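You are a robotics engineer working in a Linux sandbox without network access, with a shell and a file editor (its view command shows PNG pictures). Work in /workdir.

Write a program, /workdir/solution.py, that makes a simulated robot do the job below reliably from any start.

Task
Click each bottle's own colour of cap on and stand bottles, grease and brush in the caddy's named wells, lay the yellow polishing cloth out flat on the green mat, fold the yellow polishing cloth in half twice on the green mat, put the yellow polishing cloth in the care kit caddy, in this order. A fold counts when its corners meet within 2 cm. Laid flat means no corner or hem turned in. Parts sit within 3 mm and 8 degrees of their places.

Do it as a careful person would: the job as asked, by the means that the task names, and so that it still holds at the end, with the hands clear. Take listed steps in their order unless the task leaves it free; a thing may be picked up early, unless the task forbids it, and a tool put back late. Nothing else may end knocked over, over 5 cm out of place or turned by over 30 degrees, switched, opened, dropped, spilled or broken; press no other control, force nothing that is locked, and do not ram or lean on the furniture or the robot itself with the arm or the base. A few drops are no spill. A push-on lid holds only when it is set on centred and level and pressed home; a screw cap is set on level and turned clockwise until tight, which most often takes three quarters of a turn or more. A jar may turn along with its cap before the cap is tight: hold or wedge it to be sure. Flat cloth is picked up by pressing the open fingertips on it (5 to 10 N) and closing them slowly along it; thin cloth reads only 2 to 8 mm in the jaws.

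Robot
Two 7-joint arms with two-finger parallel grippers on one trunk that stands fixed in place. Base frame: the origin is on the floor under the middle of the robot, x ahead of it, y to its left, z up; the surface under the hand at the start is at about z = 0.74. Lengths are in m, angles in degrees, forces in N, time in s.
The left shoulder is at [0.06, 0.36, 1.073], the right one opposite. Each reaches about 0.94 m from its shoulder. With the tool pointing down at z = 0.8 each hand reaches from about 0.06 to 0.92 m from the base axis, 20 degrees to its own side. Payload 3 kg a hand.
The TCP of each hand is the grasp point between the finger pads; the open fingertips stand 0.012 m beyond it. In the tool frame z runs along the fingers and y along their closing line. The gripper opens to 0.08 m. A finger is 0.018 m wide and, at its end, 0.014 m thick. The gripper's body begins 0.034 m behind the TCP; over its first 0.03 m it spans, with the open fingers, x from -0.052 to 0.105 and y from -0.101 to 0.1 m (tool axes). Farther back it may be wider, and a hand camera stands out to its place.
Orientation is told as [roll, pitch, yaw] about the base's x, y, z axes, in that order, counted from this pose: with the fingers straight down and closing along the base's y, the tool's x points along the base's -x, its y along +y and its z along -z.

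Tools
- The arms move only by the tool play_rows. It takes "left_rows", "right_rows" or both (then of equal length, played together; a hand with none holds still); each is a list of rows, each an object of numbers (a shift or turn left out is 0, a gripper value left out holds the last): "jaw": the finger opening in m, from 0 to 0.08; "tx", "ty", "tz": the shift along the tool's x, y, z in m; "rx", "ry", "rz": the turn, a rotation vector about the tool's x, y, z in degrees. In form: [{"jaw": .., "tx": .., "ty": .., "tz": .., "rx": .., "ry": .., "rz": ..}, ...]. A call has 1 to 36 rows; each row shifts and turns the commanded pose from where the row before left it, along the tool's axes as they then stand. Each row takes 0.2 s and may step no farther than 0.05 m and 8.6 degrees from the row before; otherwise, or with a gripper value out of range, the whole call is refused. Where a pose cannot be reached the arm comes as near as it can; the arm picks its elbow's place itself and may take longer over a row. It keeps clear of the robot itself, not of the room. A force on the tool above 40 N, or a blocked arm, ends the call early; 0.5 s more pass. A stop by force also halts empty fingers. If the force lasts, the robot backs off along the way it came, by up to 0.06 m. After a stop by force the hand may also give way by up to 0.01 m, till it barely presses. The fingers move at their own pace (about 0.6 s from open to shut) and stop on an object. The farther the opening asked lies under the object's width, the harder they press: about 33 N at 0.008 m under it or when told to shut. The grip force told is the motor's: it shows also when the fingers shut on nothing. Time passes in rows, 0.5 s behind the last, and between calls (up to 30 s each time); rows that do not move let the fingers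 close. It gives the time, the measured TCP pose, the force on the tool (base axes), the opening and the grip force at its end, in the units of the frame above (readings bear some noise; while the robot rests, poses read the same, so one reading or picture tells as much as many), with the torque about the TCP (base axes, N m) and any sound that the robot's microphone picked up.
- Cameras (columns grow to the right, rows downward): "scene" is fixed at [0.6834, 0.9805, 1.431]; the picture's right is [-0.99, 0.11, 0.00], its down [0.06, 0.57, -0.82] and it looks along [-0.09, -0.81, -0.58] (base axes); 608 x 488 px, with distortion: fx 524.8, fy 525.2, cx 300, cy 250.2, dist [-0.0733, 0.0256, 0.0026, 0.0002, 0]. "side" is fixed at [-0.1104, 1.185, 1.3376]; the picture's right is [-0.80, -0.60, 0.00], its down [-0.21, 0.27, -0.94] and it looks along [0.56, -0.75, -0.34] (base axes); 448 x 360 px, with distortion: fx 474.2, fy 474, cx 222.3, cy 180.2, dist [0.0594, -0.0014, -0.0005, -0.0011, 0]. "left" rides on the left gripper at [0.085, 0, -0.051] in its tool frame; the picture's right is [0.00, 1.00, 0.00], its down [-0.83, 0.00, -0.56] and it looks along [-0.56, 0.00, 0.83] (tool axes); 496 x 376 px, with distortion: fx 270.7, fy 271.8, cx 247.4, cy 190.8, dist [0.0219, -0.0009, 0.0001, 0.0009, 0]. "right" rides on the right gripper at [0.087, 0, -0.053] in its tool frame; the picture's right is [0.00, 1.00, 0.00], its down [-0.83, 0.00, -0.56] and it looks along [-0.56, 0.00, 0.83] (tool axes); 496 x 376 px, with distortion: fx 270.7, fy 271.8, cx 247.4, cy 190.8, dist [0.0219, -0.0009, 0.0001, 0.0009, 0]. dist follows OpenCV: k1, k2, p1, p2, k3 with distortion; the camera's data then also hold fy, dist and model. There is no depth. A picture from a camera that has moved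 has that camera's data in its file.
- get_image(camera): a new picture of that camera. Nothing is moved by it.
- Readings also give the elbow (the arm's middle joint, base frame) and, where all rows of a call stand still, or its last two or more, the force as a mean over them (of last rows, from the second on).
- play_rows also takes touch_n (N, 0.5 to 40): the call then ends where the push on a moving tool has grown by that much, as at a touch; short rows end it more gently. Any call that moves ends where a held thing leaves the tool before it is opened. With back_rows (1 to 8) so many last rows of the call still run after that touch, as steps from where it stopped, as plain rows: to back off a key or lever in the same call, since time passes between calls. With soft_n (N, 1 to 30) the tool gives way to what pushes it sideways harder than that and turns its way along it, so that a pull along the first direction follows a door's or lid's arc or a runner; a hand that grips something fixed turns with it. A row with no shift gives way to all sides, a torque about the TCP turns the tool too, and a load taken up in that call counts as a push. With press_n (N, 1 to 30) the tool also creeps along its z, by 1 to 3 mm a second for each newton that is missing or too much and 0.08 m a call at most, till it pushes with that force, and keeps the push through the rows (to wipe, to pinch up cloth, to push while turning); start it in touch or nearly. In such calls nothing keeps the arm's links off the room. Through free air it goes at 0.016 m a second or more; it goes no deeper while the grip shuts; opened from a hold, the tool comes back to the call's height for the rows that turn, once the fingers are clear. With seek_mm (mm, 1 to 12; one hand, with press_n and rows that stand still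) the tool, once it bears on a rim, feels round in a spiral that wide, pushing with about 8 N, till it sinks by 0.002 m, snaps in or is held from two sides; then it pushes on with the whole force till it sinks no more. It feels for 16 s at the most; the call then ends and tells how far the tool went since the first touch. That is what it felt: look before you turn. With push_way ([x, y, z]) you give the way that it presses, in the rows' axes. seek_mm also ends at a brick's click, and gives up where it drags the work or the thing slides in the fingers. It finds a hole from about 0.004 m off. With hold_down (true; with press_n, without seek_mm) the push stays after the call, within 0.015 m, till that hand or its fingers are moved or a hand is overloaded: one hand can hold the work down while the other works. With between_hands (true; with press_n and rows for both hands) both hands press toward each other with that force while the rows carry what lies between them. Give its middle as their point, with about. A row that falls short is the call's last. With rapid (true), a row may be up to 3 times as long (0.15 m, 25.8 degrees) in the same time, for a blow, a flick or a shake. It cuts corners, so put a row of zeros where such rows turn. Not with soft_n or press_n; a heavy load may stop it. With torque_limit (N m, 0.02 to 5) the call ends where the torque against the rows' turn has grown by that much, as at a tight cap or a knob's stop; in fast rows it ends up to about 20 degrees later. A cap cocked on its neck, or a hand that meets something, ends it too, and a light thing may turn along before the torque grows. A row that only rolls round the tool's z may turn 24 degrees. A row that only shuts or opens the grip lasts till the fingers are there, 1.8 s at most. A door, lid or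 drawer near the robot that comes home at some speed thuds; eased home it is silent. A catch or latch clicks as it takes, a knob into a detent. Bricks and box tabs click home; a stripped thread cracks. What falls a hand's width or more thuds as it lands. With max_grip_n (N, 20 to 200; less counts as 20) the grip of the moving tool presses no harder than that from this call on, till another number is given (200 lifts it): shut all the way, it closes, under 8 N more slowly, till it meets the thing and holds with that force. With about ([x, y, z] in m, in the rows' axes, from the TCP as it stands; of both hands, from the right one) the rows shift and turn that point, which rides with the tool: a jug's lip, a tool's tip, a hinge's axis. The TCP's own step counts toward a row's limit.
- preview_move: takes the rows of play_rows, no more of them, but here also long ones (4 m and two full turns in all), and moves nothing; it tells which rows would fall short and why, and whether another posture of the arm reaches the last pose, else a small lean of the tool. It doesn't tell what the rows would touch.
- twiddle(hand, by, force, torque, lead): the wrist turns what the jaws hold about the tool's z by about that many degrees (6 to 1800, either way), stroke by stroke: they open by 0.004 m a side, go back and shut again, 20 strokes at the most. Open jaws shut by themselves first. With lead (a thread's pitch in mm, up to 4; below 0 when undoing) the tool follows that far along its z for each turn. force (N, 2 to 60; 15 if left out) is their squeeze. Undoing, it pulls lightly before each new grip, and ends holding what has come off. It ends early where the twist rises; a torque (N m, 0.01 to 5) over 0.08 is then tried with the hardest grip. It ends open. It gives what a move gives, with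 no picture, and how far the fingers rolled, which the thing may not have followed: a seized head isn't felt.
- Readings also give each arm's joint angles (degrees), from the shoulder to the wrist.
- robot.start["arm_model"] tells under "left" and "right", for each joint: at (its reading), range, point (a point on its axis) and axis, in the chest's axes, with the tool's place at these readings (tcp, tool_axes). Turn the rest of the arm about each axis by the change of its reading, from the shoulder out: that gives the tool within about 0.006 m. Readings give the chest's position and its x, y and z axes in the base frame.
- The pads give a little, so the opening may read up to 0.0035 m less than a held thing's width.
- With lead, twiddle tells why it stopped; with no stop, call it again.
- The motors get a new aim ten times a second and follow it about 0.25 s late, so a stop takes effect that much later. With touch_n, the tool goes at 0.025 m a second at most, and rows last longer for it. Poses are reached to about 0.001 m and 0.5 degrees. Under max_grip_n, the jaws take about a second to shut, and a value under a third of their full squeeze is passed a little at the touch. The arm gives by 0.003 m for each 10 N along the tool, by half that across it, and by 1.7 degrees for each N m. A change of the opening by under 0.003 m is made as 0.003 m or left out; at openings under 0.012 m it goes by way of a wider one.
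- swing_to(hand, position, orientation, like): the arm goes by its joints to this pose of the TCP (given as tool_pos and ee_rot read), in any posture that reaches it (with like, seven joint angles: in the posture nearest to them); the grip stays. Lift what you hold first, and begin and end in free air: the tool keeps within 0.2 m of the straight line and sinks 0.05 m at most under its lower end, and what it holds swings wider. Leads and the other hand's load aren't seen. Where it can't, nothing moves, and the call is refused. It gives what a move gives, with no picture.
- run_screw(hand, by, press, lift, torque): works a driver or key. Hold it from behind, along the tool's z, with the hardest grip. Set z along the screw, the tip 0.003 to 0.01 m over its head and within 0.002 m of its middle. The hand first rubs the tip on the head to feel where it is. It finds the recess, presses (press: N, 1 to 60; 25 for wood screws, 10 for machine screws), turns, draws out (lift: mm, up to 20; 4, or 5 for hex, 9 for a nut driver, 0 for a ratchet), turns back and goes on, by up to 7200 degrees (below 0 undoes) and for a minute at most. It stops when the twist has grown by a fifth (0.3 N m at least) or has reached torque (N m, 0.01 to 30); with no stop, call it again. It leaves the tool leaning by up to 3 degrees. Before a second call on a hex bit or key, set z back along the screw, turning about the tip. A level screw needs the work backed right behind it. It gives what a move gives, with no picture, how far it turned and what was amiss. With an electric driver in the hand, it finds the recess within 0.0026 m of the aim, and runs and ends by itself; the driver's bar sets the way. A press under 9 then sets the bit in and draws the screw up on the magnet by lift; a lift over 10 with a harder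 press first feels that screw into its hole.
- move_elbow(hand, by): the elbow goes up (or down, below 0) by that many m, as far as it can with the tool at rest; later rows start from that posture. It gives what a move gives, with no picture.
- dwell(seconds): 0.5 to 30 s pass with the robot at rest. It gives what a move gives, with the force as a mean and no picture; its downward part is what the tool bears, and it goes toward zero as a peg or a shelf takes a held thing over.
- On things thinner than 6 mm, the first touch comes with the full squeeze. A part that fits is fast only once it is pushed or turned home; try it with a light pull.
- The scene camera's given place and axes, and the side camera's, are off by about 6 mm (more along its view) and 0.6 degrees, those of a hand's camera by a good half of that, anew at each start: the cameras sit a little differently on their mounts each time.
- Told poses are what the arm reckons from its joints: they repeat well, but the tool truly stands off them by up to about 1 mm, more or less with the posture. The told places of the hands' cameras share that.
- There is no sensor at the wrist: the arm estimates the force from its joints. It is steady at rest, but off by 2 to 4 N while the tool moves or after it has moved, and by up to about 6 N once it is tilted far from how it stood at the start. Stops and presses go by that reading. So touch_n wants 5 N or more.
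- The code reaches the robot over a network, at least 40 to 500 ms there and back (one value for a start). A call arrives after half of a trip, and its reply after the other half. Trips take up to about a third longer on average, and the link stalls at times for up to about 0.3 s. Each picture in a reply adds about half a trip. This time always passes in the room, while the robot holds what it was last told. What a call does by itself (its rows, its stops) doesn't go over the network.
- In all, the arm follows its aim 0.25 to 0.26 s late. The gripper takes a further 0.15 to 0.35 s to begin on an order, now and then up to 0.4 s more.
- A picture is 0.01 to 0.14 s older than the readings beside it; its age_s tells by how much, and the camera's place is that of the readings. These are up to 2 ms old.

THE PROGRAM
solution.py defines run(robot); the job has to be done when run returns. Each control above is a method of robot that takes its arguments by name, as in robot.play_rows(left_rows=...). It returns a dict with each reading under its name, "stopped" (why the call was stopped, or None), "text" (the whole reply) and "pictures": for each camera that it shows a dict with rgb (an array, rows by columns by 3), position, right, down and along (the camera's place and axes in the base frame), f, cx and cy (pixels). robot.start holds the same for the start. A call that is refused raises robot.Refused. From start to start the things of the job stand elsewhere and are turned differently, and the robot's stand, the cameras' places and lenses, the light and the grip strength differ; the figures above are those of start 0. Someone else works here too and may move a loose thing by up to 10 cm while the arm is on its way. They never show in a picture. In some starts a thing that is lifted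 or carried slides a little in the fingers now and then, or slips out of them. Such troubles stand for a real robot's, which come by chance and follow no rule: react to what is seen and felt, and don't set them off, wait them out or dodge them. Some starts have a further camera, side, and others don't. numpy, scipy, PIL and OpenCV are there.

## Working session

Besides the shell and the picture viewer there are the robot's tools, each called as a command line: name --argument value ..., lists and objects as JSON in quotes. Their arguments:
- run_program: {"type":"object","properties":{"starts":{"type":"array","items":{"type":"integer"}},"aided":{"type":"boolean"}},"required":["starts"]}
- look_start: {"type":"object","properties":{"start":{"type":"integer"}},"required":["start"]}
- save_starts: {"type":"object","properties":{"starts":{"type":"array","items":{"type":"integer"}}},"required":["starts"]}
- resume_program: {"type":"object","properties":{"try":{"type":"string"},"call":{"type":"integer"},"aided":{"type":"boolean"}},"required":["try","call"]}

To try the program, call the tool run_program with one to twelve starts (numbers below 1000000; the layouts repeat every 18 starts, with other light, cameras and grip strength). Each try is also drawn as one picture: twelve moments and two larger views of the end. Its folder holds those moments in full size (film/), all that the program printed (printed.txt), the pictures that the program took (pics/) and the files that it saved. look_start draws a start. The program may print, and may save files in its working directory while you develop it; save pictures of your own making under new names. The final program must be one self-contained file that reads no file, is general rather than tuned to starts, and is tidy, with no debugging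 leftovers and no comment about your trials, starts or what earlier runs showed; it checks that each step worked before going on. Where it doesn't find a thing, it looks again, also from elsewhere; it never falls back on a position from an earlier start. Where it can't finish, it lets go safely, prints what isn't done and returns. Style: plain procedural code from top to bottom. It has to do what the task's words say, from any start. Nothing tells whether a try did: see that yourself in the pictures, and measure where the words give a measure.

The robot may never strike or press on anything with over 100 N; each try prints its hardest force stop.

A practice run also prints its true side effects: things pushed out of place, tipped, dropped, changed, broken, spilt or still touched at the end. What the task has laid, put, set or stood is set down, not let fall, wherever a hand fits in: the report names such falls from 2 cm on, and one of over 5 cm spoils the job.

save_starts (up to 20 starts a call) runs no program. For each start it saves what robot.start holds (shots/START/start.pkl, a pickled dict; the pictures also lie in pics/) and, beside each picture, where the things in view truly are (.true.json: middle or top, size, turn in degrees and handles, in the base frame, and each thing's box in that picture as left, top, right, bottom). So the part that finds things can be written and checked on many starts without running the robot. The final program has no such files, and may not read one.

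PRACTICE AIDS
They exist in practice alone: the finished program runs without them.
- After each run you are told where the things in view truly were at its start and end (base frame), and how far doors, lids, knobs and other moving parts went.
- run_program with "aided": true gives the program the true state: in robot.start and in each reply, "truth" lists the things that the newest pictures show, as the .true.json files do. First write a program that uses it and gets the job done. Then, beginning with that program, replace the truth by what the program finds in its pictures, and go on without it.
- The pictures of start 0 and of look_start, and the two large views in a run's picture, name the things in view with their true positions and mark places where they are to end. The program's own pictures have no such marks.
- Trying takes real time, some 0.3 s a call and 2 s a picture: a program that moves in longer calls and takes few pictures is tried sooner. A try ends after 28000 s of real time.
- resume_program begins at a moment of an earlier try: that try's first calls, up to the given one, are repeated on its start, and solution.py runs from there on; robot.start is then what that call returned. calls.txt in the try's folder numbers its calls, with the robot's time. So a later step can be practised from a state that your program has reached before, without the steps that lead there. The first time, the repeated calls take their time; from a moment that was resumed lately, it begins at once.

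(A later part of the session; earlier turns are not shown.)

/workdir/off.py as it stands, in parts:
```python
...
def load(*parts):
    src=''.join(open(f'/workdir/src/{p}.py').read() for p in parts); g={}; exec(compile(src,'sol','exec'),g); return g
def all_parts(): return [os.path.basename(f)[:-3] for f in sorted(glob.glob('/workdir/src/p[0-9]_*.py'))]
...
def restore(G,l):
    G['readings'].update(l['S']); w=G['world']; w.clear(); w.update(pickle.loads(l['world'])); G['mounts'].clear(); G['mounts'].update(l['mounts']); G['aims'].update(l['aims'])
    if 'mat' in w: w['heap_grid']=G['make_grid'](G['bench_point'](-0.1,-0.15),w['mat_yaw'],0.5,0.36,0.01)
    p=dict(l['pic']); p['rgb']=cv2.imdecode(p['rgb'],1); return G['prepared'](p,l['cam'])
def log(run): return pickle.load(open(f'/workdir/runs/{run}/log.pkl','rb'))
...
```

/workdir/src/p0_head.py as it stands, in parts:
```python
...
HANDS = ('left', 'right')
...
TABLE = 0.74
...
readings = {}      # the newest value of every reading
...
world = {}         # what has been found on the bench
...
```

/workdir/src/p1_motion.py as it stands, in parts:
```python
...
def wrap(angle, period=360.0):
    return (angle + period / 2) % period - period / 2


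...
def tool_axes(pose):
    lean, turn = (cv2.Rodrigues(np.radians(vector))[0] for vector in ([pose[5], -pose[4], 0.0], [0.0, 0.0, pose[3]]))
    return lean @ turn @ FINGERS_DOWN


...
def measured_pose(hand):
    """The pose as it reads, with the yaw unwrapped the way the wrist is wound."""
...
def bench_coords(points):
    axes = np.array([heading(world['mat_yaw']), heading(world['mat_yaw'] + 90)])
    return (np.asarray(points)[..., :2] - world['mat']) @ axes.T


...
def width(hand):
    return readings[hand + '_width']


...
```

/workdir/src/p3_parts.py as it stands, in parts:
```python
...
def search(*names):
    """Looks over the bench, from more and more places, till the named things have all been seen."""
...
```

```bash
cd /workdir && cat > t50.py <<'E'
# all corner pinches of a batch
from off import *
import sys,re
G=load(*all_parts()); globals().update(G)
rows=[]
for d in sorted(glob.glob(f'runs/{sys.argv[1]}_start*')):
    run=d[5:]; L=log(run); restore(G,L[-1]); C=pickle.load(open(d+'/calls.pkl','rb')); out=open(d+'/out.txt').read()
    var={}; v=None
    for l in out.split('\n'):
        if 'C| hem P' in l: v=l.strip()[7:9]
        m=re.search(r'C\| again (\w+) #(\d+) moved .* true (.*)',l)
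        if m: var[int(m[2])]=(m[1],v,eval(m[3]))
        if 'C| pinch' in l: v=None
    for i,c in enumerate(C):
        if c['a'].get('press_n') and 'pinch' in c['by']:
            who=[b for b in c['by'] if b.startswith(('lay_','take_','fold','stow'))]
            if who and who[-1].startswith(('fold','stow')): continue
            for h in HANDS:
                if h+'_rows' in c['a']:
                    k=max([k for k in var if k<c['n'] and var[k][0]==h]); readings.update(C[i-1]['S']); p0=measured_pose(h); f0=C[i-1]['S'][h+'_force'][2]; fa=C[i-2]['S'][h+'_force'][2]; readings.update(c['S']); p=measured_pose(h); ax=tool_axes(p)
                    w=min(width(h),C[i+1]['S'][h+'_width']) if 'pinch' in C[i+1]['by'] else width(h)
                    rows.append((run[9:],k,h[0],(who or ['?'])[-1][-6:],var[k][1],(1000*bench_coords(p0)).round().astype(int).tolist(),'z%.1f'%(1000*(p[2]-TABLE)),'lean%d'%np.linalg.norm(p[4:]),'roll%.1f'%np.degrees(ax[2,1]),'cl%d'%wrap(p[3]+90-world['mat_yaw']),'f%.0f/%.0f'%(fa,c['S'][h+'_force'][2]),round(1000*w,1),var[k][2]))
pickle.dump(rows,open('v/rows.pkl','wb'))
import collections
T=collections.defaultdict(list)
for r in rows: T[r[2],r[3],r[4]].append(r[-2]<1)
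for k in sorted(T,key=str): print(k,sum(T[k]),'/',len(T[k]))
for r in rows:
    if r[4] in('P0','P1') and r[2]=='l' or r[-2]<1 and r[4]!='P2': print(*r)
E
python3 t50.py 070
```

```text
('l', 'by_hem', 'P0') 11 / 30
('l', 'by_hem', 'P1') 6 / 16
('l', 'by_hem', 'P2') 10 / 19
('l', 'corner', None) 5 / 13
('l', 'y_side', None) 2 / 33
('r', 'by_hem', 'P0') 2 / 30
('r', 'by_hem', 'P1') 0 / 16
('r', 'by_hem', 'P2') 13 / 19
('r', 'corner', None) 3 / 34
('r', 'e_head', None) 0 / 11
18 40 l corner None [-139, 87] z16.0 lean0 roll-0.1 cl116 f-1/8 0.0 [[-2.0, -0.0, 2.0]]
18 47 l by_hem P0 [-55, 47] z16.9 lean0 roll0.0 cl-40 f2/8 2.4 [[21.0, -18.0, 10.0]]
18 51 l by_hem P0 [55, 105] z16.5 lean5 roll0.2 cl-93 f-0/7 2.4 [[2.0, -0.0, 10.0]]
18 75 l corner None [-125, -79] z18.7 lean0 roll0.2 cl10 f2/7 0.0 []
18 89 l by_hem P1 [63, 42] z15.9 lean0 roll0.3 cl-99 f-0/8 2.0 [[-1.0, 0.0, 1.0]]
18 94 l by_hem P1 [33, -112] z16.5 lean5 roll0.2 cl-88 f0/9 2.2 [[1.0, 4.0, 10.0]]
19 39 l by_hem P1 [18, 113] z16.8 lean5 roll0.1 cl-78 f0/7 0.0 [[-1.0, 0.0, 1.0]]
19 47 l by_hem P0 [52, 120] z17.4 lean11 roll0.1 cl-91 f-0/8 1.9 [[-1.0, 1.0, 11.0]]
19 70 l by_hem P0 [-138, 116] z15.7 lean0 roll0.0 cl-25 f0/8 0.0 [[0.0, 1.0, 9.0]]
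19 82 l by_hem P0 [26, 135] z16.7 lean5 roll0.2 cl-86 f1/8 2.2 [[-1.0, 1.0, 6.0]]
20 49 l by_hem P1 [17, -108] z15.4 lean0 roll0.3 cl-78 f0/6 2.3 []
20 62 l by_hem P0 [-71, 68] z15.6 lean0 roll0.2 cl-35 f0/9 2.0 [[1.0, -0.0, 8.0]]
20 61 r by_hem P0 [-219, -138] z16.8 lean0 roll-0.5 cl159 f1/8 0.0 [[-0.0, 2.0, 9.0]]
20 85 l by_hem P0 [47, -106] z15.7 lean0 roll0.2 cl-87 f-0/8 2.7 [[10.0, -8.0, 3.0]]
21 42 l by_hem P0 [44, 65] z17.3 lean11 roll0.1 cl-91 f0/6 0.0 [[0.0, -1.0, 1.0]]
21 41 r by_hem P0 [-216, 73] z17.1 lean6 roll-0.1 cl87 f1/9 0.5 [[-0.0, 0.0, 1.0]]
21 46 l by_hem P1 [37, 74] z17.5 lean12 roll0.6 cl-90 f-0/7 2.5 [[0.0, -1.0, 1.0]]
21 55 l by_hem P0 [43, 138] z17.5 lean11 roll0.0 cl-90 f0/8 1.8 [[-1.0, -0.0, 1.0]]
21 83 l by_hem P0 [-20, 42] z16.0 lean0 roll0.3 cl-68 f-0/8 1.8 [[-2.0, -0.0, 6.0]]
22 40 l by_hem P1 [96, 3] z17.5 lean6 roll0.2 cl-108 f2/9 2.2 [[0.0, -2.0, 1.0]]
22 50 l by_hem P0 [3, 130] z17.4 lean6 roll0.3 cl-84 f1/7 2.4 [[-1.0, -2.0, 1.0]]
22 58 l by_hem P0 [39, 141] z18.0 lean11 roll0.2 cl-91 f-2/9 2.2 [[-0.0, -1.0, 14.0]]
22 96 l by_hem P0 [53, 103] z16.6 lean0 roll0.5 cl-92 f-0/7 1.9 [[1.0, -2.0, 1.0]]
23 40 l by_hem P1 [37, 82] z16.0 lean5 roll0.5 cl-86 f-0/8 0.0 [[1.0, -1.0, 1.0]]
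23 48 l by_hem P0 [21, 82] z15.3 lean0 roll0.2 cl-86 f-0/9 3.0 [[-3.0, 2.0, 10.0]]
23 72 l by_hem P0 [-29, 125] z15.5 lean0 roll0.5 cl-79 f0/7 8.9 [[1.0, -2.0, 4.0]]
23 100 r corner None [-241, -11] z17.7 lean0 roll-0.2 cl143 f3/7 0.0 [[10.0, -18.0, -1.0], [-4.0, -0.0, -1.0]]
23 103 r corner None [-231, -17] z18.3 lean0 roll-0.2 cl142 f1/7 0.0 [[11.0, -17.0, -1.0], [-3.0, 0.0, -1.0]]
24 40 l by_hem P1 [-233, 115] z15.8 lean0 roll0.2 cl5 f2/8 1.9 [[18.0, 6.0, 26.0]]
24 64 l by_hem P0 [-20, 120] z16.0 lean0 roll-0.2 cl-82 f0/8 0.0 [[-1.0, 1.0, 1.0]]
24 73 l by_hem P0 [-32, 151] z15.7 lean0 roll0.6 cl-63 f1/9 2.7 [[-1.0, 3.0, 1.0]]
24 78 l by_hem P0 [34, 114] z17.1 lean11 roll0.3 cl-89 f0/8 2.3 [[-2.0, 0.0, 1.0]]
25 46 l y_side None [-143, 77] z16.2 lean0 roll0.2 cl-32 f3/7 0.0 [[-1.0, -5.0, 1.0]]
25 56 l by_hem P1 [18, 127] z15.5 lean0 roll0.2 cl-84 f2/6 7.1 [[1.0, -1.0, 8.0]]
25 62 l by_hem P0 [28, 147] z15.6 lean0 roll-0.0 cl-87 f3/6 0.0 [[1.0, 0.0, 1.0]]
25 67 l by_hem P1 [23, 141] z15.5 lean0 roll-0.2 cl-87 f3/10 0.0 [[1.0, 1.0, 1.0]]
25 77 l by_hem P1 [22, -120] z15.9 lean6 roll-0.0 cl-96 f2/9 2.5 [[0.0, -1.0, 1.0]]
25 83 l by_hem P1 [24, 129] z15.2 lean0 roll0.0 cl-87 f3/8 0.0 [[0.0, -1.0, 1.0]]
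25 88 l by_hem P0 [16, 130] z15.7 lean0 roll-0.0 cl-85 f2/6 0.0 [[0.0, -1.0, 1.0]]
25 103 l by_hem P0 [16, 140] z15.6 lean0 roll-0.1 cl-83 f2/7 0.0 [[0.0, 0.0, 1.0]]
26 40 l by_hem P0 [-19, 25] z17.2 lean0 roll0.2 cl-80 f2/7 0.0 [[14.0, 20.0, 4.0], [-2.0, 1.0, 1.0]]
26 44 l by_hem P1 [-27, 28] z17.5 lean0 roll0.4 cl-78 f0/8 0.0 [[14.0, 21.0, 3.0], [-3.0, 2.0, 1.0]]
26 57 l by_hem P0 [-123, 88] z16.2 lean0 roll0.3 cl-15 f1/9 0.0 [[-2.0, 0.0, 1.0]]
26 63 l y_side None [-122, 84] z16.8 lean0 roll-0.4 cl-23 f2/9 0.0 [[-2.0, -5.0, 1.0]]
26 73 l by_hem P1 [-39, 0] z15.8 lean0 roll-0.1 cl-47 f2/5 0.0 [[-1.0, 2.0, 1.0]]
26 76 l corner None [-37, -16] z15.7 lean0 roll0.0 cl74 f2/8 0.0 [[-3.0, 4.0, 1.0]]
26 79 l corner None [74, -33] z14.5 lean0 roll-0.1 cl26 f2/6 0.0 [[-5.0, 3.0, 2.0]]
26 86 l by_hem P0 [-109, 68] z16.6 lean0 roll0.0 cl-20 f2/7 0.0 [[-2.0, 1.0, 1.0]]
26 90 l by_hem P0 [-113, 60] z16.8 lean5 roll0.2 cl-17 f2/7 0.0 [[-1.0, 1.0, 1.0]]
27 67 l by_hem P0 [26, -95] z16.2 lean0 roll0.3 cl-76 f-1/8 1.9 [[-1.0, -1.0, 2.0]]
27 72 l by_hem P0 [11, 147] z16.2 lean0 roll-0.2 cl66 f2/9 2.5 [[-2.0, 1.0, 1.0]]
27 82 l by_hem P0 [70, 113] z17.1 lean5 roll0.1 cl-91 f-0/9 1.5 [[-0.0, 1.0, 1.0]]
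28 39 l by_hem P1 [-6, -1] z17.2 lean0 roll0.3 cl-58 f0/6 3.0 [[1.0, -2.0, 15.0]]
28 42 l corner None [111, -13] z17.0 lean12 roll0.1 cl30 f1/8 0.0 [[-2.0, 1.0, 1.0]]
28 61 l by_hem P0 [54, 38] z15.8 lean0 roll0.0 cl-103 f-1/8 0.0 [[0.0, -1.0, 1.0]]
28 65 l by_hem P0 [-173, 89] z16.4 lean0 roll0.1 cl-8 f1/8 2.7 [[16.0, 18.0, 1.0]]
31 51 l by_hem P1 [-103, 115] z16.0 lean0 roll0.1 cl12 f-0/8 2.4 [[-0.0, 1.0, 1.0]]
31 92 r corner None [3, 25] z14.7 lean0 roll-0.3 cl179 f1/8 0.0 [[-2.0, 0.0, 7.0]]
```

```bash
cd /workdir && python3 - <<'E'
import pickle,collections
rows=pickle.load(open('v/rows.pkl','rb'))
T=collections.defaultdict(list)
for r in rows:
    if r[4]=='P2': continue
    tr=[t for t in r[-1] if abs(t[0])<6 and abs(t[1])<6]
    st='none' if not tr else 'flat' if tr[0][2]<=2 else 'raised'
    lean=int(r[7][4:]); T[r[2],st,'lean0' if lean<3 else 'lean6' if lean<9 else 'lean12+'].append(r[-2]<1)
for k in sorted(T): print(k,sum(T[k]),'/',len(T[k]))
for r in rows:
    if r[4] in('P0','P1') and r[2]=='r' and r[-1] and r[-1][0][2]<=2: print(*r[:2],*r[4:])
E
```

```text
('l', 'flat', 'lean0') 17 / 33
('l', 'flat', 'lean12+') 2 / 6
('l', 'flat', 'lean6') 3 / 8
('l', 'none', 'lean0') 1 / 29
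('l', 'raised', 'lean0') 1 / 10
('l', 'raised', 'lean12+') 0 / 2
('l', 'raised', 'lean6') 0 / 4
('r', 'flat', 'lean0') 2 / 16
('r', 'flat', 'lean12+') 0 / 9
('r', 'flat', 'lean6') 1 / 8
('r', 'none', 'lean0') 0 / 18
('r', 'none', 'lean12+') 0 / 8
('r', 'none', 'lean6') 0 / 5
('r', 'raised', 'lean0') 2 / 14
('r', 'raised', 'lean12+') 0 / 7
('r', 'raised', 'lean6') 0 / 6
19 38 P1 [-237, 63] z15.4 lean0 roll-0.3 cl101 f0/8 1.9 [[0.0, 1.0, 1.0]]
19 46 P0 [-207, 129] z16.3 lean6 roll0.0 cl103 f0/8 1.9 [[1.0, -1.0, 2.0]]
19 81 P0 [-228, 120] z15.4 lean6 roll-0.0 cl94 f1/9 2.6 [[0.0, 2.0, 1.0]]
21 41 P0 [-216, 73] z17.1 lean6 roll-0.1 cl87 f1/9 0.5 [[-0.0, 0.0, 1.0]]
21 45 P1 [-208, 77] z16.9 lean6 roll0.2 cl88 f-1/8 2.5 [[1.0, 1.0, 1.0]]
22 39 P1 [-152, 80] z18.2 lean24 roll-0.3 cl102 f-1/9 2.2 [[-0.0, -2.0, 1.0]]
22 49 P0 [-245, 108] z13.7 lean0 roll-0.3 cl95 f1/9 2.7 [[-0.0, -1.0, -1.0]]
22 57 P0 [-213, 152] z16.7 lean6 roll-0.2 cl87 f-0/7 2.4 [[1.0, 1.0, 1.0]]
23 39 P1 [-223, 68] z16.0 lean0 roll0.0 cl93 f0/8 1.1 [[-2.0, 0.0, -1.0]]
23 71 P0 [-280, 80] z14.2 lean0 roll-0.1 cl100 f3/8 1.1 [[-2.0, -0.0, 0.0]]
24 63 P0 [-269, 87] z13.8 lean0 roll-0.5 cl97 f-2/8 1.9 [[1.0, 1.0, 0.0]]
24 77 P0 [-219, 108] z15.8 lean0 roll0.1 cl91 f-1/9 1.5 [[1.0, 0.0, 1.0]]
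25 55 P1 [-238, 101] z15.4 lean11 roll0.4 cl95 f1/9 1.9 [[-0.0, 1.0, 2.0]]
25 61 P0 [-229, 135] z18.0 lean24 roll0.3 cl-87 f0/8 2.3 [[-3.0, 1.0, 1.0]]
25 66 P1 [-230, 138] z17.5 lean24 roll0.2 cl-88 f-2/7 2.5 [[-3.0, 3.0, 0.0]]
25 82 P1 [-233, 119] z16.6 lean18 roll-0.0 cl-87 f-1/9 2.5 [[-4.0, 2.0, -1.0]]
25 87 P0 [-234, 113] z16.2 lean18 roll-0.3 cl-85 f-2/7 2.5 [[-3.0, 2.0, 1.0]]
25 102 P0 [-241, 116] z15.2 lean12 roll0.0 cl96 f-1/9 2.5 [[-0.0, 3.0, -1.0]]
26 39 P0 [-272, -14] z13.9 lean0 roll-0.5 cl99 f2/8 1.5 [[0.0, 1.0, -1.0]]
26 43 P1 [-268, -17] z14.1 lean0 roll-0.0 cl102 f-0/8 1.0 [[-2.0, -1.0, -1.0]]
27 71 P0 [-244, 124] z14.4 lean6 roll-0.5 cl96 f1/10 1.9 [[1.0, 1.0, -1.0]]
27 81 P0 [-188, 118] z17.3 lean11 roll0.1 cl87 f1/8 2.2 [[1.0, 1.0, 1.0]]
28 38 P1 [-230, -129] z14.8 lean0 roll-0.1 cl121 f2/8 2.3 [[1.0, -1.0, -1.0]]
28 60 P0 [-176, 88] z16.7 lean18 roll-0.6 cl106 f0/9 1.9 [[19.0, 18.0, 1.0]]
28 64 P0 [-214, -153] z16.1 lean12 roll-0.4 cl-172 f0/9 2.7 [[7.0, -18.0, 2.0]]
31 52 P1 [-48, -126] z14.7 lean0 roll-0.3 cl-167 f-1/8 2.4 [[0.0, 0.0, 1.0]]
```

```bash
cd /workdir; ls; wc -l src/*.py; cat build.sh; cat ed.py
```

```text
004_start8.npy
build.sh
cl.sh
dry.py
e1.py
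e2.py
e3.py
e4.py
e5.py
e6.py
ed.py
last.sh
lib0.py
mkres.py
mont.py
off.py
pics
runs
shots
solution.py
src
src_bak1
src_bak2
src_bak3
src_bak4
src_bak5
src_bak6
src_bak7
src_bak8
src_bak9
start0
t1.py
t10.py
t11.py
t12.py
t13.py
t14.py
t15.py
t16.py
t17.py
t18.py
t19.py
t2.py
t20.py
t21.py
t22.py
t23.py
t24.py
t25.py
t26.py
t3.py
t30.py
t31.py
t32.py
t33.py
t34.py
t35.py
t36.py
t37.py
t38.py
t4.py
t40.py
t41.py
t42.py
t43.py
t44.py
t45.py
t46.py
t47.py
t48.py
t49.py
t5.py
t50.py
t6.py
t7.py
t8.py
t9.py
v
vis0.py
   110 src/dev.py
   182 src/exp.py
    42 src/exp2.py
    31 src/exp3.py
    32 src/exp4.py
    21 src/exp5.py
    19 src/exp6.py
    17 src/exp7.py
    42 src/exp8.py
    96 src/p0_head.py
   324 src/p1_motion.py
   427 src/p2_vision.py
   331 src/p3_parts.py
   526 src/p4_cloth.py
    87 src/p5_run.py
     2 src/state.py
  2289 total
cd /workdir; cat src/p[0-9]_*.py $@ > solution.py; python3 -m pyflakes solution.py 2>/dev/null | head; python3 -c "import solution"
H,M,V,P,C,R,D=['src/%s.py'%n for n in('p0_head','p1_motion','p2_vision','p3_parts','p4_cloth','p5_run','dev')]
def sub(path, old, new, count=1):
    s=open(path).read()
    assert s.count(old)>=1, (path, old[:60])
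    open(path,'w').write(s.replace(old,new,count))
def between(path,a,b,new):
    s=open(path).read(); i=s.index(a); j=s.index(b,i+1) if b else len(s); open(path,'w').write(s[:i]+new+s[j:])
```

```bash
cd /workdir; cat src/p0_head.py; cat src/exp8.py
```

```text
"""Packs a bicycle care kit: caps the bottles, fills the caddy, then spreads, folds and stows the cloth.

A pose is [x, y, z, yaw, lean_x, lean_y]: the TCP, the turn about the fingers, and the level
direction in which the fingers lean, with the lean in degrees as its length.
"""
import itertools

import cv2
import numpy as np
from scipy.optimize import least_squares
from scipy.spatial.transform import Rotation

HANDS = ('left', 'right')
OTHER = {'left': 'right', 'right': 'left'}
TABLE = 0.74
MAT_TOP = TABLE + 0.002
CLOTH_LEVEL = MAT_TOP + 0.003
TRAVEL_Z, CARRY_Z = TABLE + 0.16, TABLE + 0.22

# The robot: link lengths, the wrist's reach, the least room between the arms, and the hand as boxes (x, y and z limits in tool axes).
UPPER_ARM, FOREARM, WRIST_OFFSET, HAND_LENGTH = 0.3266, 0.3928, 0.088, 0.207
REACH, CROWD = 0.703, 0.01
TIP = 0.012
FINGERS_DOWN = np.diag([-1.0, 1.0, -1.0])
CAMERA_AT, SIGHT_LINE = np.array([0.086, 0.0, -0.052]), np.array([-0.42, 0.0, 0.907])
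HAND_BOXES = np.array([[[-0.035, 0.035], [-0.102, 0.102], [-0.11, -0.034]],
                       [[-0.053, 0.0], [-0.03, 0.03], [-0.11, -0.034]],
                       [[0.0, 0.106], [-0.025, 0.025], [-0.11, -0.036]],
                       [[-0.06, 0.06], [-0.06, 0.06], [-0.28, -0.11]]])

# The things of the job. A label is its u, v and z on the caddy, its length and its breadth.
MAT_SIZE = np.array([0.44, 0.325])
CADDY_SIZE, CADDY_TOP, CADDY_FLOOR = np.array([0.18, 0.268]), TABLE + 0.022, TABLE + 0.004
LABELS = np.array([[0.0697, -0.0529, CADDY_TOP, 0.0238, 0.0106], [0.0251, -0.0529, CADDY_TOP, 0.0374, 0.0093],
                   [-0.0217, -0.0527, CADDY_TOP, 0.0373, 0.0072], [-0.0665, -0.0526, CADDY_TOP, 0.0371, 0.0084],
                   [-0.0006, 0.0452, CADDY_FLOOR, 0.051, 0.011]])
WELLS = {'brush': (-0.0669, -0.0944), 'grease': (-0.0221, -0.0946), 'wash': (0.0248, -0.0948), 'oil': (0.0678, -0.095)}
TRAY, TRAY_HALF = (0.0, 0.044), 0.083
BOTTLES = ('oil', 'wash')
CAP_RADIUS, CAP_HEIGHT = 0.0095, 0.02
CAP_SECTIONS = [(True, [(0.0, CAP_RADIUS), (CAP_HEIGHT, CAP_RADIUS)])]
PARTS = {
    'oil': {'colour': 'blue', 'seat': 0.072, 'sections': [
        (True, [(0.0, 0.0145), (0.027, 0.0145)]), (False, [(0.027, 0.0145), (0.052, 0.0145)]),
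        (True, [(0.052, 0.0145), (0.064, 0.0145), (0.072, 0.007)]), (False, [(0.072, 0.006), (0.078, 0.006), (0.088, 0.002)])]},
    'wash': {'colour': 'green', 'seat': 0.082, 'sections': [
        (True, [(0.0, 0.0175), (0.028, 0.0175)]), (False, [(0.028, 0.0175), (0.061, 0.0175)]),
        (True, [(0.061, 0.0175), (0.074, 0.0175), (0.082, 0.007)]), (False, [(0.082, 0.006), (0.088, 0.006), (0.098, 0.002)])]},
    'oil cap': {'colour': 'blue', 'sections': CAP_SECTIONS},
    'wash cap': {'colour': 'green', 'sections': CAP_SECTIONS},
    'brush': {'colour': 'wood', 'sections': [(False, [(0.0, 0.01), (0.02, 0.01)]), (True, [(0.02, 0.01), (0.036, 0.01)])]},
    'grease': {'colour': 'light', 'sections': [(False, [(0.0, 0.02), (0.038, 0.02)]), (True, [(0.038, 0.02)])]}}

# Places to look at on the bench (u, v), and from how far.
LOOKOUTS = ((-0.3, 0.04, 0.38), (-0.29, -0.26, 0.38), (-0.08, -0.05, 0.38), (-0.45, -0.3, 0.3), (-0.45, 0.02, 0.3),
            (-0.27, -0.15, 0.26), (-0.27, 0.08, 0.26), (-0.27, -0.36, 0.26), (0.05, 0.0, 0.38))
CLOTH_LOOKOUTS = ((-0.42, -0.3), (-0.08, 0.0), (-0.3, 0.0), (0.1, 0.0), (-0.2, -0.3))

# The length of the cloth's side, and the least and the most that its outline measures after one and after two good folds.
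SIDE = 0.27
FOLDED = {1: ((0.27, 0.132), (0.29, 0.15)), 2: ((0.135, 0.128), (0.151, 0.151))}
# How the cloth is pinched: at a corner, well inside its edge, at the middle of a hem, at the middle of its first fold, and by its
# second fold. For each the opening, how far in from the cloth's edge and then along the closing line, the push, the least that it
# reads in the jaws, and whether the inner finger stays put while the outer one sweeps the edge up.
PINCHES = {'corner': {'jaw': 0.032, 'inset': 0.0105, 'depth': 0.003, 'press': 8, 'least': 0.001, 'sweep': True},
           'body': {'jaw': 0.04, 'inset': 0.045, 'depth': 0.0, 'press': 8, 'least': 0.001, 'sweep': False},
           'hem': {'jaw': 0.044, 'inset': 0.012, 'depth': 0.0, 'press': 8, 'least': 0.001, 'sweep': False},
           'centre': {'jaw': 0.044, 'inset': 0.014, 'depth': 0.0, 'press': 8, 'least': 0.0029, 'sweep': False},
           'spine': {'jaw': 0.06, 'inset': 0.028, 'depth': 0.0, 'press': 10, 'least': 0.002, 'sweep': True}}
# The ways on which the hands lay the cloth: how far past the place that it is to lie on, how high, and how far the fingers lean.
# Two hands lay it whole or halved, from in front of the bench or else from over it. One hand lays it by a corner or by its centre.
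TWO_HAND_PATHS = {
    'whole': (np.array([(-0.22, 0.29, 0), (-0.22, 0.12, 0), (-0.16, 0.05, 0), (0.07, 0.035, 0), (0.1, 0.02, 0)]),
              np.array([(-0.2, 0.3, 0), (-0.2, 0.265, 0), (-0.12, 0.24, 0), (-0.04, 0.19, 0), (0.04, 0.11, 0), (0.09, 0.04, 0), (0.11, 0.02, 0)])),
    'halved': (np.array([(-0.21, 0.17, 0), (-0.21, 0.06, 0), (-0.17, 0.035, 0), (0.02, 0.02, 0)]),
               np.array([(-0.15, 0.165, 30), (-0.1, 0.125, 30), (-0.03, 0.1, 30), (0.05, 0.04, 20), (0.06, 0.022, 5)]))}
TWO_HAND_PATHS['roughly'] = (TWO_HAND_PATHS['whole'][0] + np.outer([0, 0, 0, 1, 1], [0.035, 0, 0]), TWO_HAND_PATHS['whole'][1])
KITE_PATH = np.array([(-0.22, 0.42), (-0.23, 0.3), (-0.23, 0.12), (-0.16, 0.05), (0.14, 0.028)])
CENTRE_PATH = ((-0.225, 0.21, 35), (-0.225, 0.07, 35), (-0.17, 0.04, 35), (0.04, 0.03, 25))
STOW_PATH = ((-0.2, 0.04), (-0.12, 0.046), (-0.06, 0.046), (0.005, 0.04), (0.025, 0.027))
# The height at which fingertips just brush flat cloth, and how far the outline falls short of a corner that is curled.
SKIM, CURLED = MAT_TOP + 0.0055, 0.0075
# Shut fingers read less than the first with no cloth between them, and more than the second where they have jammed on the way.
EMPTY, JAMMED = 0.001, 0.007

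TRIES, CLOTH_STEPS = 5, 30

robot = None
readings = {}      # the newest value of every reading
aims = {}          # hand -> the pose it was last sent to
mounts = {}        # hand -> correction of its camera's place and turn
world = {}         # what has been found on the bench


class Trouble(Exception):
    """A step did not go as planned; the caller looks again and retries."""

TMAX=1100; RNG=[None]; VAR={}
FOLDED[2]=((0.135,0.128),(0.16,0.16))
def pick_var(n):
    if RNG[0] is None: RNG[0]=np.random.default_rng(int(1e6*abs(world['mat'][0]+world['mat'][1])))
    return int(RNG[0].integers(n))
_lbh=lay_by_hem
def lay_by_hem(cloth):
    VAR['P']=pick_var(3); VAR['R']=pick_var(2)
    keep=dict(PINCHES['corner']); PINCHES['corner'].update([{'jaw':0.04,'depth':0.0,'sweep':False},{},{'jaw':0.021,'depth':0.0095,'sweep':False}][VAR['P']])
    try: return _lbh(cloth)
    finally: PINCHES['corner'].update(keep); VAR.clear()
_p2=pinch
def pinch(*a):
    if VAR: say('hem P%d R%d'%(VAR['P'],VAR['R']))
    return _p2(*a)
_rel=release
def release(*hands,forward=(0.0,0.0)):
    if not VAR.get('R') or not np.any(forward): return _rel(*hands,forward=forward)
    move_hands({h:[skimming(aims[h],SKIM)] for h in hands},step=0.005); return _rel(*hands,forward=0.033*unit(np.array(forward)))
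_cs=cloth_step
def cloth_step():
    done=_cs()
    if done: say('DONE t%.0f'%readings['t'])
    if done and readings['t']<800: say('AGAIN'); world['spines']=[]; return False
    return done
TMAX=1000
def drops():
    make_safe()
    for name in ('brush','grease',BOTTLES[pick_var(2)]):
        try:
            world['stowed'].discard(name); hand=min(HANDS,key=lambda h:(pose_for(h,name,world['parts'][name],0.016) or [99])[0]); pick(hand,name)
            spot=bench_point(RNG[0].uniform(-0.36,-0.12),RNG[0].uniform(-0.15,0.06))
            hover(hand,reaching(hand,at_height(spot,CARRY_Z),aims[hand][3])); set_jaws([hand],0.07); del world['held'][hand]; call('dwell',seconds=2.0)
            look(hand); look_at(spot,0.3); t=[t for t in TRUTH if name in t['name'].lower() and 'cap' not in t['name']]
            print('DROP',name,'#%d'%(len(LOG)-1),bench_coords(spot).round(3),t)
        except Trouble as e: print('drop failed',e); make_safe()
_pc=pack_cloth
def pack_cloth():
    try: _pc()
    except (SystemError,Trouble) as e: print('END',e)
    drops()
```

```bash
cd /workdir; cat src/p1_motion.py
```

```text
# ---------------------------------------------------------------- geometry

def heading(angle):
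    return np.array([np.cos(np.radians(angle)), np.sin(np.radians(angle))])


def angle_of(vector):
    return np.degrees(np.arctan2(vector[1], vector[0]))


def wrap(angle, period=360.0):
    return (angle + period / 2) % period - period / 2


def unit(vector):
    return vector / max(np.linalg.norm(vector), 1e-9)


def distance(a, b):
    """Level distance between two points."""
    return float(np.hypot(a[0] - b[0], a[1] - b[1]))


def at_height(point, z):
    return np.array([point[0], point[1], z])


def make_pose(point, yaw, lean=(0.0, 0.0)):
    return np.array([*point, yaw, *lean], float)


def tilted(point, yaw, tilt):
    """A pose that leans about the fingers' closing line; a tilt above 0 points them away from the camera."""
    return make_pose(point, yaw, tilt * heading(yaw))


def shifted(pose, dx=0.0, dy=0.0, dz=0.0):
    return pose + [dx, dy, dz, 0, 0, 0]


def tool_axes(pose):
    lean, turn = (cv2.Rodrigues(np.radians(vector))[0] for vector in ([pose[5], -pose[4], 0.0], [0.0, 0.0, pose[3]]))
    return lean @ turn @ FINGERS_DOWN


def measured(hand):
    """The TCP and the tool's axes as they read."""
    turn = Rotation.from_euler('xyz', readings[hand + '_ee_rot'], degrees=True).as_matrix()
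    return np.array(readings[hand + '_tool_pos']), turn @ FINGERS_DOWN


def measured_pose(hand):
    """The pose as it reads, with the yaw unwrapped the way the wrist is wound."""
    point, axes = measured(hand)
    lean = unit(axes[:2, 2]) * np.degrees(np.arccos(np.clip(-axes[2, 2], -1, 1)))
    yaw = angle_of(-(tool_axes(make_pose(point, 0, lean)) @ FINGERS_DOWN).T @ axes[:, 0])
    joints = readings[hand + '_joint angles']
    wound = (joints[6] - joints[0] - joints[2]) * (1 if hand == 'left' else -1)
    return make_pose(point, wound + wrap(yaw - wound), lean)


def bench_point(u, v, z=TABLE):
    """Bench axes start at the mat's middle: u runs away from the caddy, v away from the wall."""
    return at_height(world['mat'] + u * heading(world['mat_yaw']) + v * heading(world['mat_yaw'] + 90), z)


def bench_coords(points):
    axes = np.array([heading(world['mat_yaw']), heading(world['mat_yaw'] + 90)])
    return (np.asarray(points)[..., :2] - world['mat']) @ axes.T


# ---------------------------------------------------------------- what an arm can do

def shoulder(hand):
    return np.array(readings['chest position']) + world['shoulders'][hand]


def bearing(hand, point):
    return angle_of(point[:2] - shoulder(hand)[:2])


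def wrist_of(hand, point, axes):
    flange = point - HAND_LENGTH * axes[:, 2]
    arm = unit(flange - shoulder(hand))
    return flange - WRIST_OFFSET * unit(arm - (arm @ axes[:, 2]) * axes[:, 2])


def stretch(hand, pose):
    return np.linalg.norm(wrist_of(hand, pose[:3], tool_axes(pose)) - shoulder(hand))


def can_reach(hand, pose):
    twist = (pose[3] - bearing(hand, pose)) * (1 if hand == 'left' else -1)
    return 0.22 < stretch(hand, pose) <= REACH + 1e-3 and -200 <= twist <= 105


def reaching(hand, point, yaw, lean=(0.0, 0.0)):
    """A pose at a point that leans farther outward, if the reach demands it."""
    for extra in range(47):
        pose = make_pose(point, yaw, lean + extra * heading(bearing(hand, point)))
        if stretch(hand, pose) <= REACH:
            break
    return pose


def in_reach(hand, point):
    return stretch(hand, make_pose(point, 0, 45 * heading(bearing(hand, point)))) <= REACH


def yaw_choices(hand, point, yaw, period=180):
    """The yaws, a period apart, that the wrist can take at a point."""
    side = 1 if hand == 'left' else -1
    first = bearing(hand, point) + wrap(yaw - bearing(hand, point))
    return [y for y in first + np.arange(-360, 361, period) if -200 <= (y - bearing(hand, point)) * side <= 105]


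def hand_boxes(jaw):
    finger = [[[-0.009, 0.009], [jaw / 2, jaw / 2 + 0.014], [-0.01, TIP]],
              [[-0.011, 0.011], [jaw / 2, jaw / 2 + 0.027], [-0.034, -0.01]]]
    twin = [[x, [-y[1], -y[0]], z] for x, y, z in finger]
    return np.concatenate([HAND_BOXES, finger, twin])


def box_corners(pose, boxes):
    corners = np.array([corner for box in boxes for corner in itertools.product(*box)])
    return pose[:3] + corners @ tool_axes(pose).T


def gap_to_points(pose, boxes, points):
    if not len(points):
        return 1.0
    local = ((points - pose[:3]) @ tool_axes(pose))[:, None, :]
    outside = np.maximum(np.maximum(boxes[:, :, 0] - local, local - boxes[:, :, 1]), 0)
    return float(np.linalg.norm(outside, axis=2).min())


def room_gap(pose, jaw=0.08, points=()):
    """The hand's least distance from the wall, the bench top (its fingers aside) and the points."""
    body = box_corners(pose, HAND_BOXES)
    return min(body[:, 2].min() - MAT_TOP, bench_coords(body)[:, 1].min() - world['wall'] - 0.01,
               gap_to_points(pose, hand_boxes(jaw), points))


def wrist_clears(hand, pose, points):
    """Whether the wrist, which sinks as the hand leans, stays above the points."""
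    offsets = points - wrist_of(hand, pose[:3], tool_axes(pose))
    return not ((np.hypot(offsets[:, 0], offsets[:, 1]) < 0.15) & (offsets[:, 2] > -0.066)).any()


def poses_at(hand, point, yaws, jaw, points, tilts=(0,), under=()):
    """The ways to have the TCP at a point, come from above, each as its cost and its pose."""
    tall, points = points[points[:, 2] > TABLE + 0.07], points[np.linalg.norm(points[:, :2] - point[:2], axis=1) < 0.17]
    options = []
    for tilt, wanted in itertools.product(tilts, yaws):
        for yaw in yaw_choices(hand, point, wanted, 360):
            pose = tilted(point + [0, 0, 1e-4 * abs(tilt)], yaw, tilt)
            if can_reach(hand, pose) and can_reach(hand, shifted(pose, dz=0.12)) and gap_to_points(pose, HAND_BOXES, under) > 0.002:
                gap = room_gap(pose, jaw, points)
                if gap > 0.003 and wrist_clears(hand, pose, tall) and unhindered(hand, pose) and unhindered(hand, shifted(pose, dz=0.12)):
                    cost = (abs(yaw - bearing(hand, point)) + 0.3 * abs(yaw - aims[hand][3])) / 120 + abs(tilt) / 10
                    options.append((cost + 150 * max(0.02 - gap, 0), pose))
    return options


def cheapest(options):
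    """Of some tuples that begin with a cost, the one that costs least; None if there is none."""
    return min((option for option in options if option and np.isfinite(option[0])), key=lambda option: option[0], default=None)


def arm_spheres(hand, pose):
    """The arm, elbow up, with the room that the robot keeps round it, as spheres: rows of x, y, z and radius."""
    axes, start = tool_axes(pose), shoulder(hand)
    wrist = wrist_of(hand, pose[:3], axes)
    span = min(np.linalg.norm(wrist - start), UPPER_ARM + FOREARM - 1e-3)
    along = unit(wrist - start)
    ahead = (span ** 2 + UPPER_ARM ** 2 - FOREARM ** 2) / (2 * span)
    elbow = start + along * ahead + unit([0, 0, 1] - along * along[2]) * np.sqrt(max(UPPER_ARM ** 2 - ahead ** 2, 0))
    spheres = [[*p, 0.085] for p in np.linspace(start, elbow, 4)] + [[*p, 0.085] for p in np.linspace(elbow, wrist, 7)]
    for x, y, z, radius in ((0, 0, -0.26, 0.075), (0, 0, -0.2, 0.075), (0, 0, -0.135, 0.06), (0, -0.07, -0.07, 0.042),
                            (0, 0, -0.07, 0.052), (0, 0.07, -0.07, 0.042), (0.088, 0, -0.06, 0.028), (0, 0, -0.01, 0.03)):
        spheres.append([*(pose[:3] + axes @ [x, y, z]), radius])
    return np.array(spheres)


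def arms_gap(poses):
    a, b = (arm_spheres(hand, poses[hand]) for hand in HANDS)
    return float((np.linalg.norm(a[:, None, :3] - b[:, :3], axis=2) - a[:, 3:] - b[:, 3]).min())


# ---------------------------------------------------------------- moving

def call(control, **arguments):
    try:
        reply = getattr(robot, control)(**arguments)
    except robot.Refused as refusal:
        raise Trouble(f'{control} was refused: {refusal}')
    readings.update({name: value for name, value in reply.items() if name != 'pictures'})
    return reply


def rows_through(hand, poses):
    point, axes = measured(hand)
    rows = []
    for pose in poses:
        next_axes = tool_axes(pose)
        step = [*(axes.T @ (pose[:3] - point)), *Rotation.from_matrix(axes.T @ next_axes).as_rotvec(degrees=True)]
        rows.append(dict(zip(('tx', 'ty', 'tz', 'rx', 'ry', 'rz'), map(float, step))))
        point, axes = pose[:3], next_axes
    return rows


def miss(hand, pose):
    """How far the hand stands from a pose, a degree counting as 2 mm."""
    point, axes = measured(hand)
    turn = Rotation.from_matrix(axes.T @ tool_axes(pose)).magnitude()
    return np.linalg.norm(point - pose[:3]) + 0.002 * np.degrees(turn)


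def move_hands(paths, step=0.04, turn=7.0, jaw=None, rest=0, **options):
    """Moves one or both hands through their waypoints. Tells whether a touch that was asked for ended it."""
    now = {hand: aims[hand] if miss(hand, aims[hand]) < 0.003 else measured_pose(hand) for hand in paths}
    poses = {hand: [] for hand in paths}
    for waypoints in zip(*paths.values()):
        legs = [goal - now[hand] for hand, goal in zip(paths, waypoints)]
        count = max(max(np.linalg.norm(leg[:3]) / step, (abs(leg[3]) + np.linalg.norm(leg[4:])) / turn) for leg in legs)
        count = max(1, int(np.ceil(count - 1e-6)))
        for hand, goal in zip(paths, waypoints):
            poses[hand] += list(np.linspace(now[hand], goal, count + 1)[1:])
            now[hand] = goal
    for hand in paths:
        poses[hand] += [now[hand]] * rest
    while any(poses.values()):
        rows = {hand + '_rows': rows_through(hand, poses[hand][:36]) for hand in paths}
        for hand in paths:
            if jaw is not None:
                rows[hand + '_rows'][0]['jaw'] = float(jaw)
            aims[hand], poses[hand] = poses[hand][:36][-1], poses[hand][36:]
        stopped = call('play_rows', **rows, **options)['stopped']
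        if not stopped and astray(paths) and 'out of reach' not in readings['text']:
            stopped = call('play_rows', **{hand + '_rows': rows_through(hand, [aims[hand]]) for hand in paths})['stopped']
        if stopped or astray(paths):
            aims.update({hand: measured_pose(hand) for hand in paths})
            if stopped and 'as much as was asked' in stopped:
                return True
            raise Trouble(stopped or 'an arm fell short')
    return False


def astray(hands):
    return any(miss(hand, aims[hand]) > 0.012 for hand in hands)


def move(hand, *waypoints, **options):
    return move_hands({hand: waypoints}, **options)


def set_jaws(hands, jaw, **options):
    """Opens or shuts the fingers where the hands stand."""
    stopped = call('play_rows', **{hand + '_rows': [{'jaw': float(jaw)}, {}] for hand in hands}, **options)['stopped']
    if stopped and jaw == 0:
        aims.update({hand: measured_pose(hand) for hand in hands})
        raise Trouble(stopped)


def width(hand):
    return readings[hand + '_width']


def lifted(hand, pose, z):
    """The same pose, no lower than z, leaning more if the reach demands it."""
    return reaching(hand, at_height(pose, max(pose[2], z)), pose[3], pose[4:])


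def path_gap(hand, waypoints):
    """How near a hand's arm comes to the other one on its way through some poses."""
    path = np.concatenate([np.linspace(a, b, 6)[1:] for a, b in zip([aims[hand]] + waypoints, waypoints)])
    return min(arms_gap({hand: pose, OTHER[hand]: aims[OTHER[hand]]}) for pose in path)


def unhindered(hand, pose):
    """Whether a pose is clear of the other arm, if that one holds the cloth and so can't make way."""
    return OTHER[hand] not in world['pinched'] or arms_gap({hand: pose, OTHER[hand]: aims[OTHER[hand]]}) > 0.012


def make_way(hand, waypoints):
    if OTHER[hand] not in world['pinched'] and path_gap(hand, waypoints) < 0.05:
        park(OTHER[hand], [aims[hand]] + waypoints)


def travel(hand, goal, z=TRAVEL_Z, **options):
    """Up, across above everything on the bench and round the other arm, and down to the goal."""
    raise_elbow(hand)
    legs = [lifted(hand, aims[hand], z), lifted(hand, goal, z), goal]
    if distance(aims[hand], goal) < 0.02 and abs(aims[hand][3] - goal[3]) < 10:
        legs = [goal]
    make_way(hand, legs)
    if len(legs) > 1 and path_gap(hand, legs) < 0.02:
        middle = (legs[0] + legs[1]) / 2
        bends = [shifted(middle, *(aside * unit((middle - aims[OTHER[hand]])[:2]))) for aside in (0.0, 0.06, 0.12, 0.2, 0.3)]
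        routes = [[legs[0], lifted(hand, bend, z), *legs[1:]] for bend in bends if in_reach(hand, bend[:3])]
        legs = max(routes or [legs], key=lambda route: min(path_gap(hand, route), 0.03))
    starts = [aims[hand]] + legs
    move(hand, *([leg for leg, start in zip(legs, starts) if np.abs(leg - start).max() > 1e-4] or [goal]), **options)


def park(hand, others):
    """Takes a hand back near its shoulder, clear of the wall and of the poses that the other hand is to take."""
    options = []
    for angle, span in itertools.product(range(-75, 76, 15), (0.3, 0.38, 0.5)):
        pose = make_pose(at_height(shoulder(hand)[:2] + span * heading(angle), TABLE + 0.36), angle)
        gap = min(arms_gap({hand: pose, OTHER[hand]: other}) for other in others)
        options.append((min(gap, 0.22) - 5 * max(0.07 - room_gap(pose), 0) - 0.03 * distance(pose, aims[hand]) - 2e-4 * abs(angle), pose))
    goal = max(options, key=lambda option: option[0])[1]
    if miss(hand, goal) > 0.02:
        move(hand, lifted(hand, aims[hand], TRAVEL_Z + 0.05), goal)
        raise_elbow(hand)


def raise_elbow(hand):
    """Undoes the sideways drift of the elbow that turns of the wrist bring about."""
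    if abs(readings[hand + '_joint angles'][2]) > 45 and aims[hand][2] > TRAVEL_Z - 0.05:
        call('move_elbow', hand=hand, by=0.3)
```

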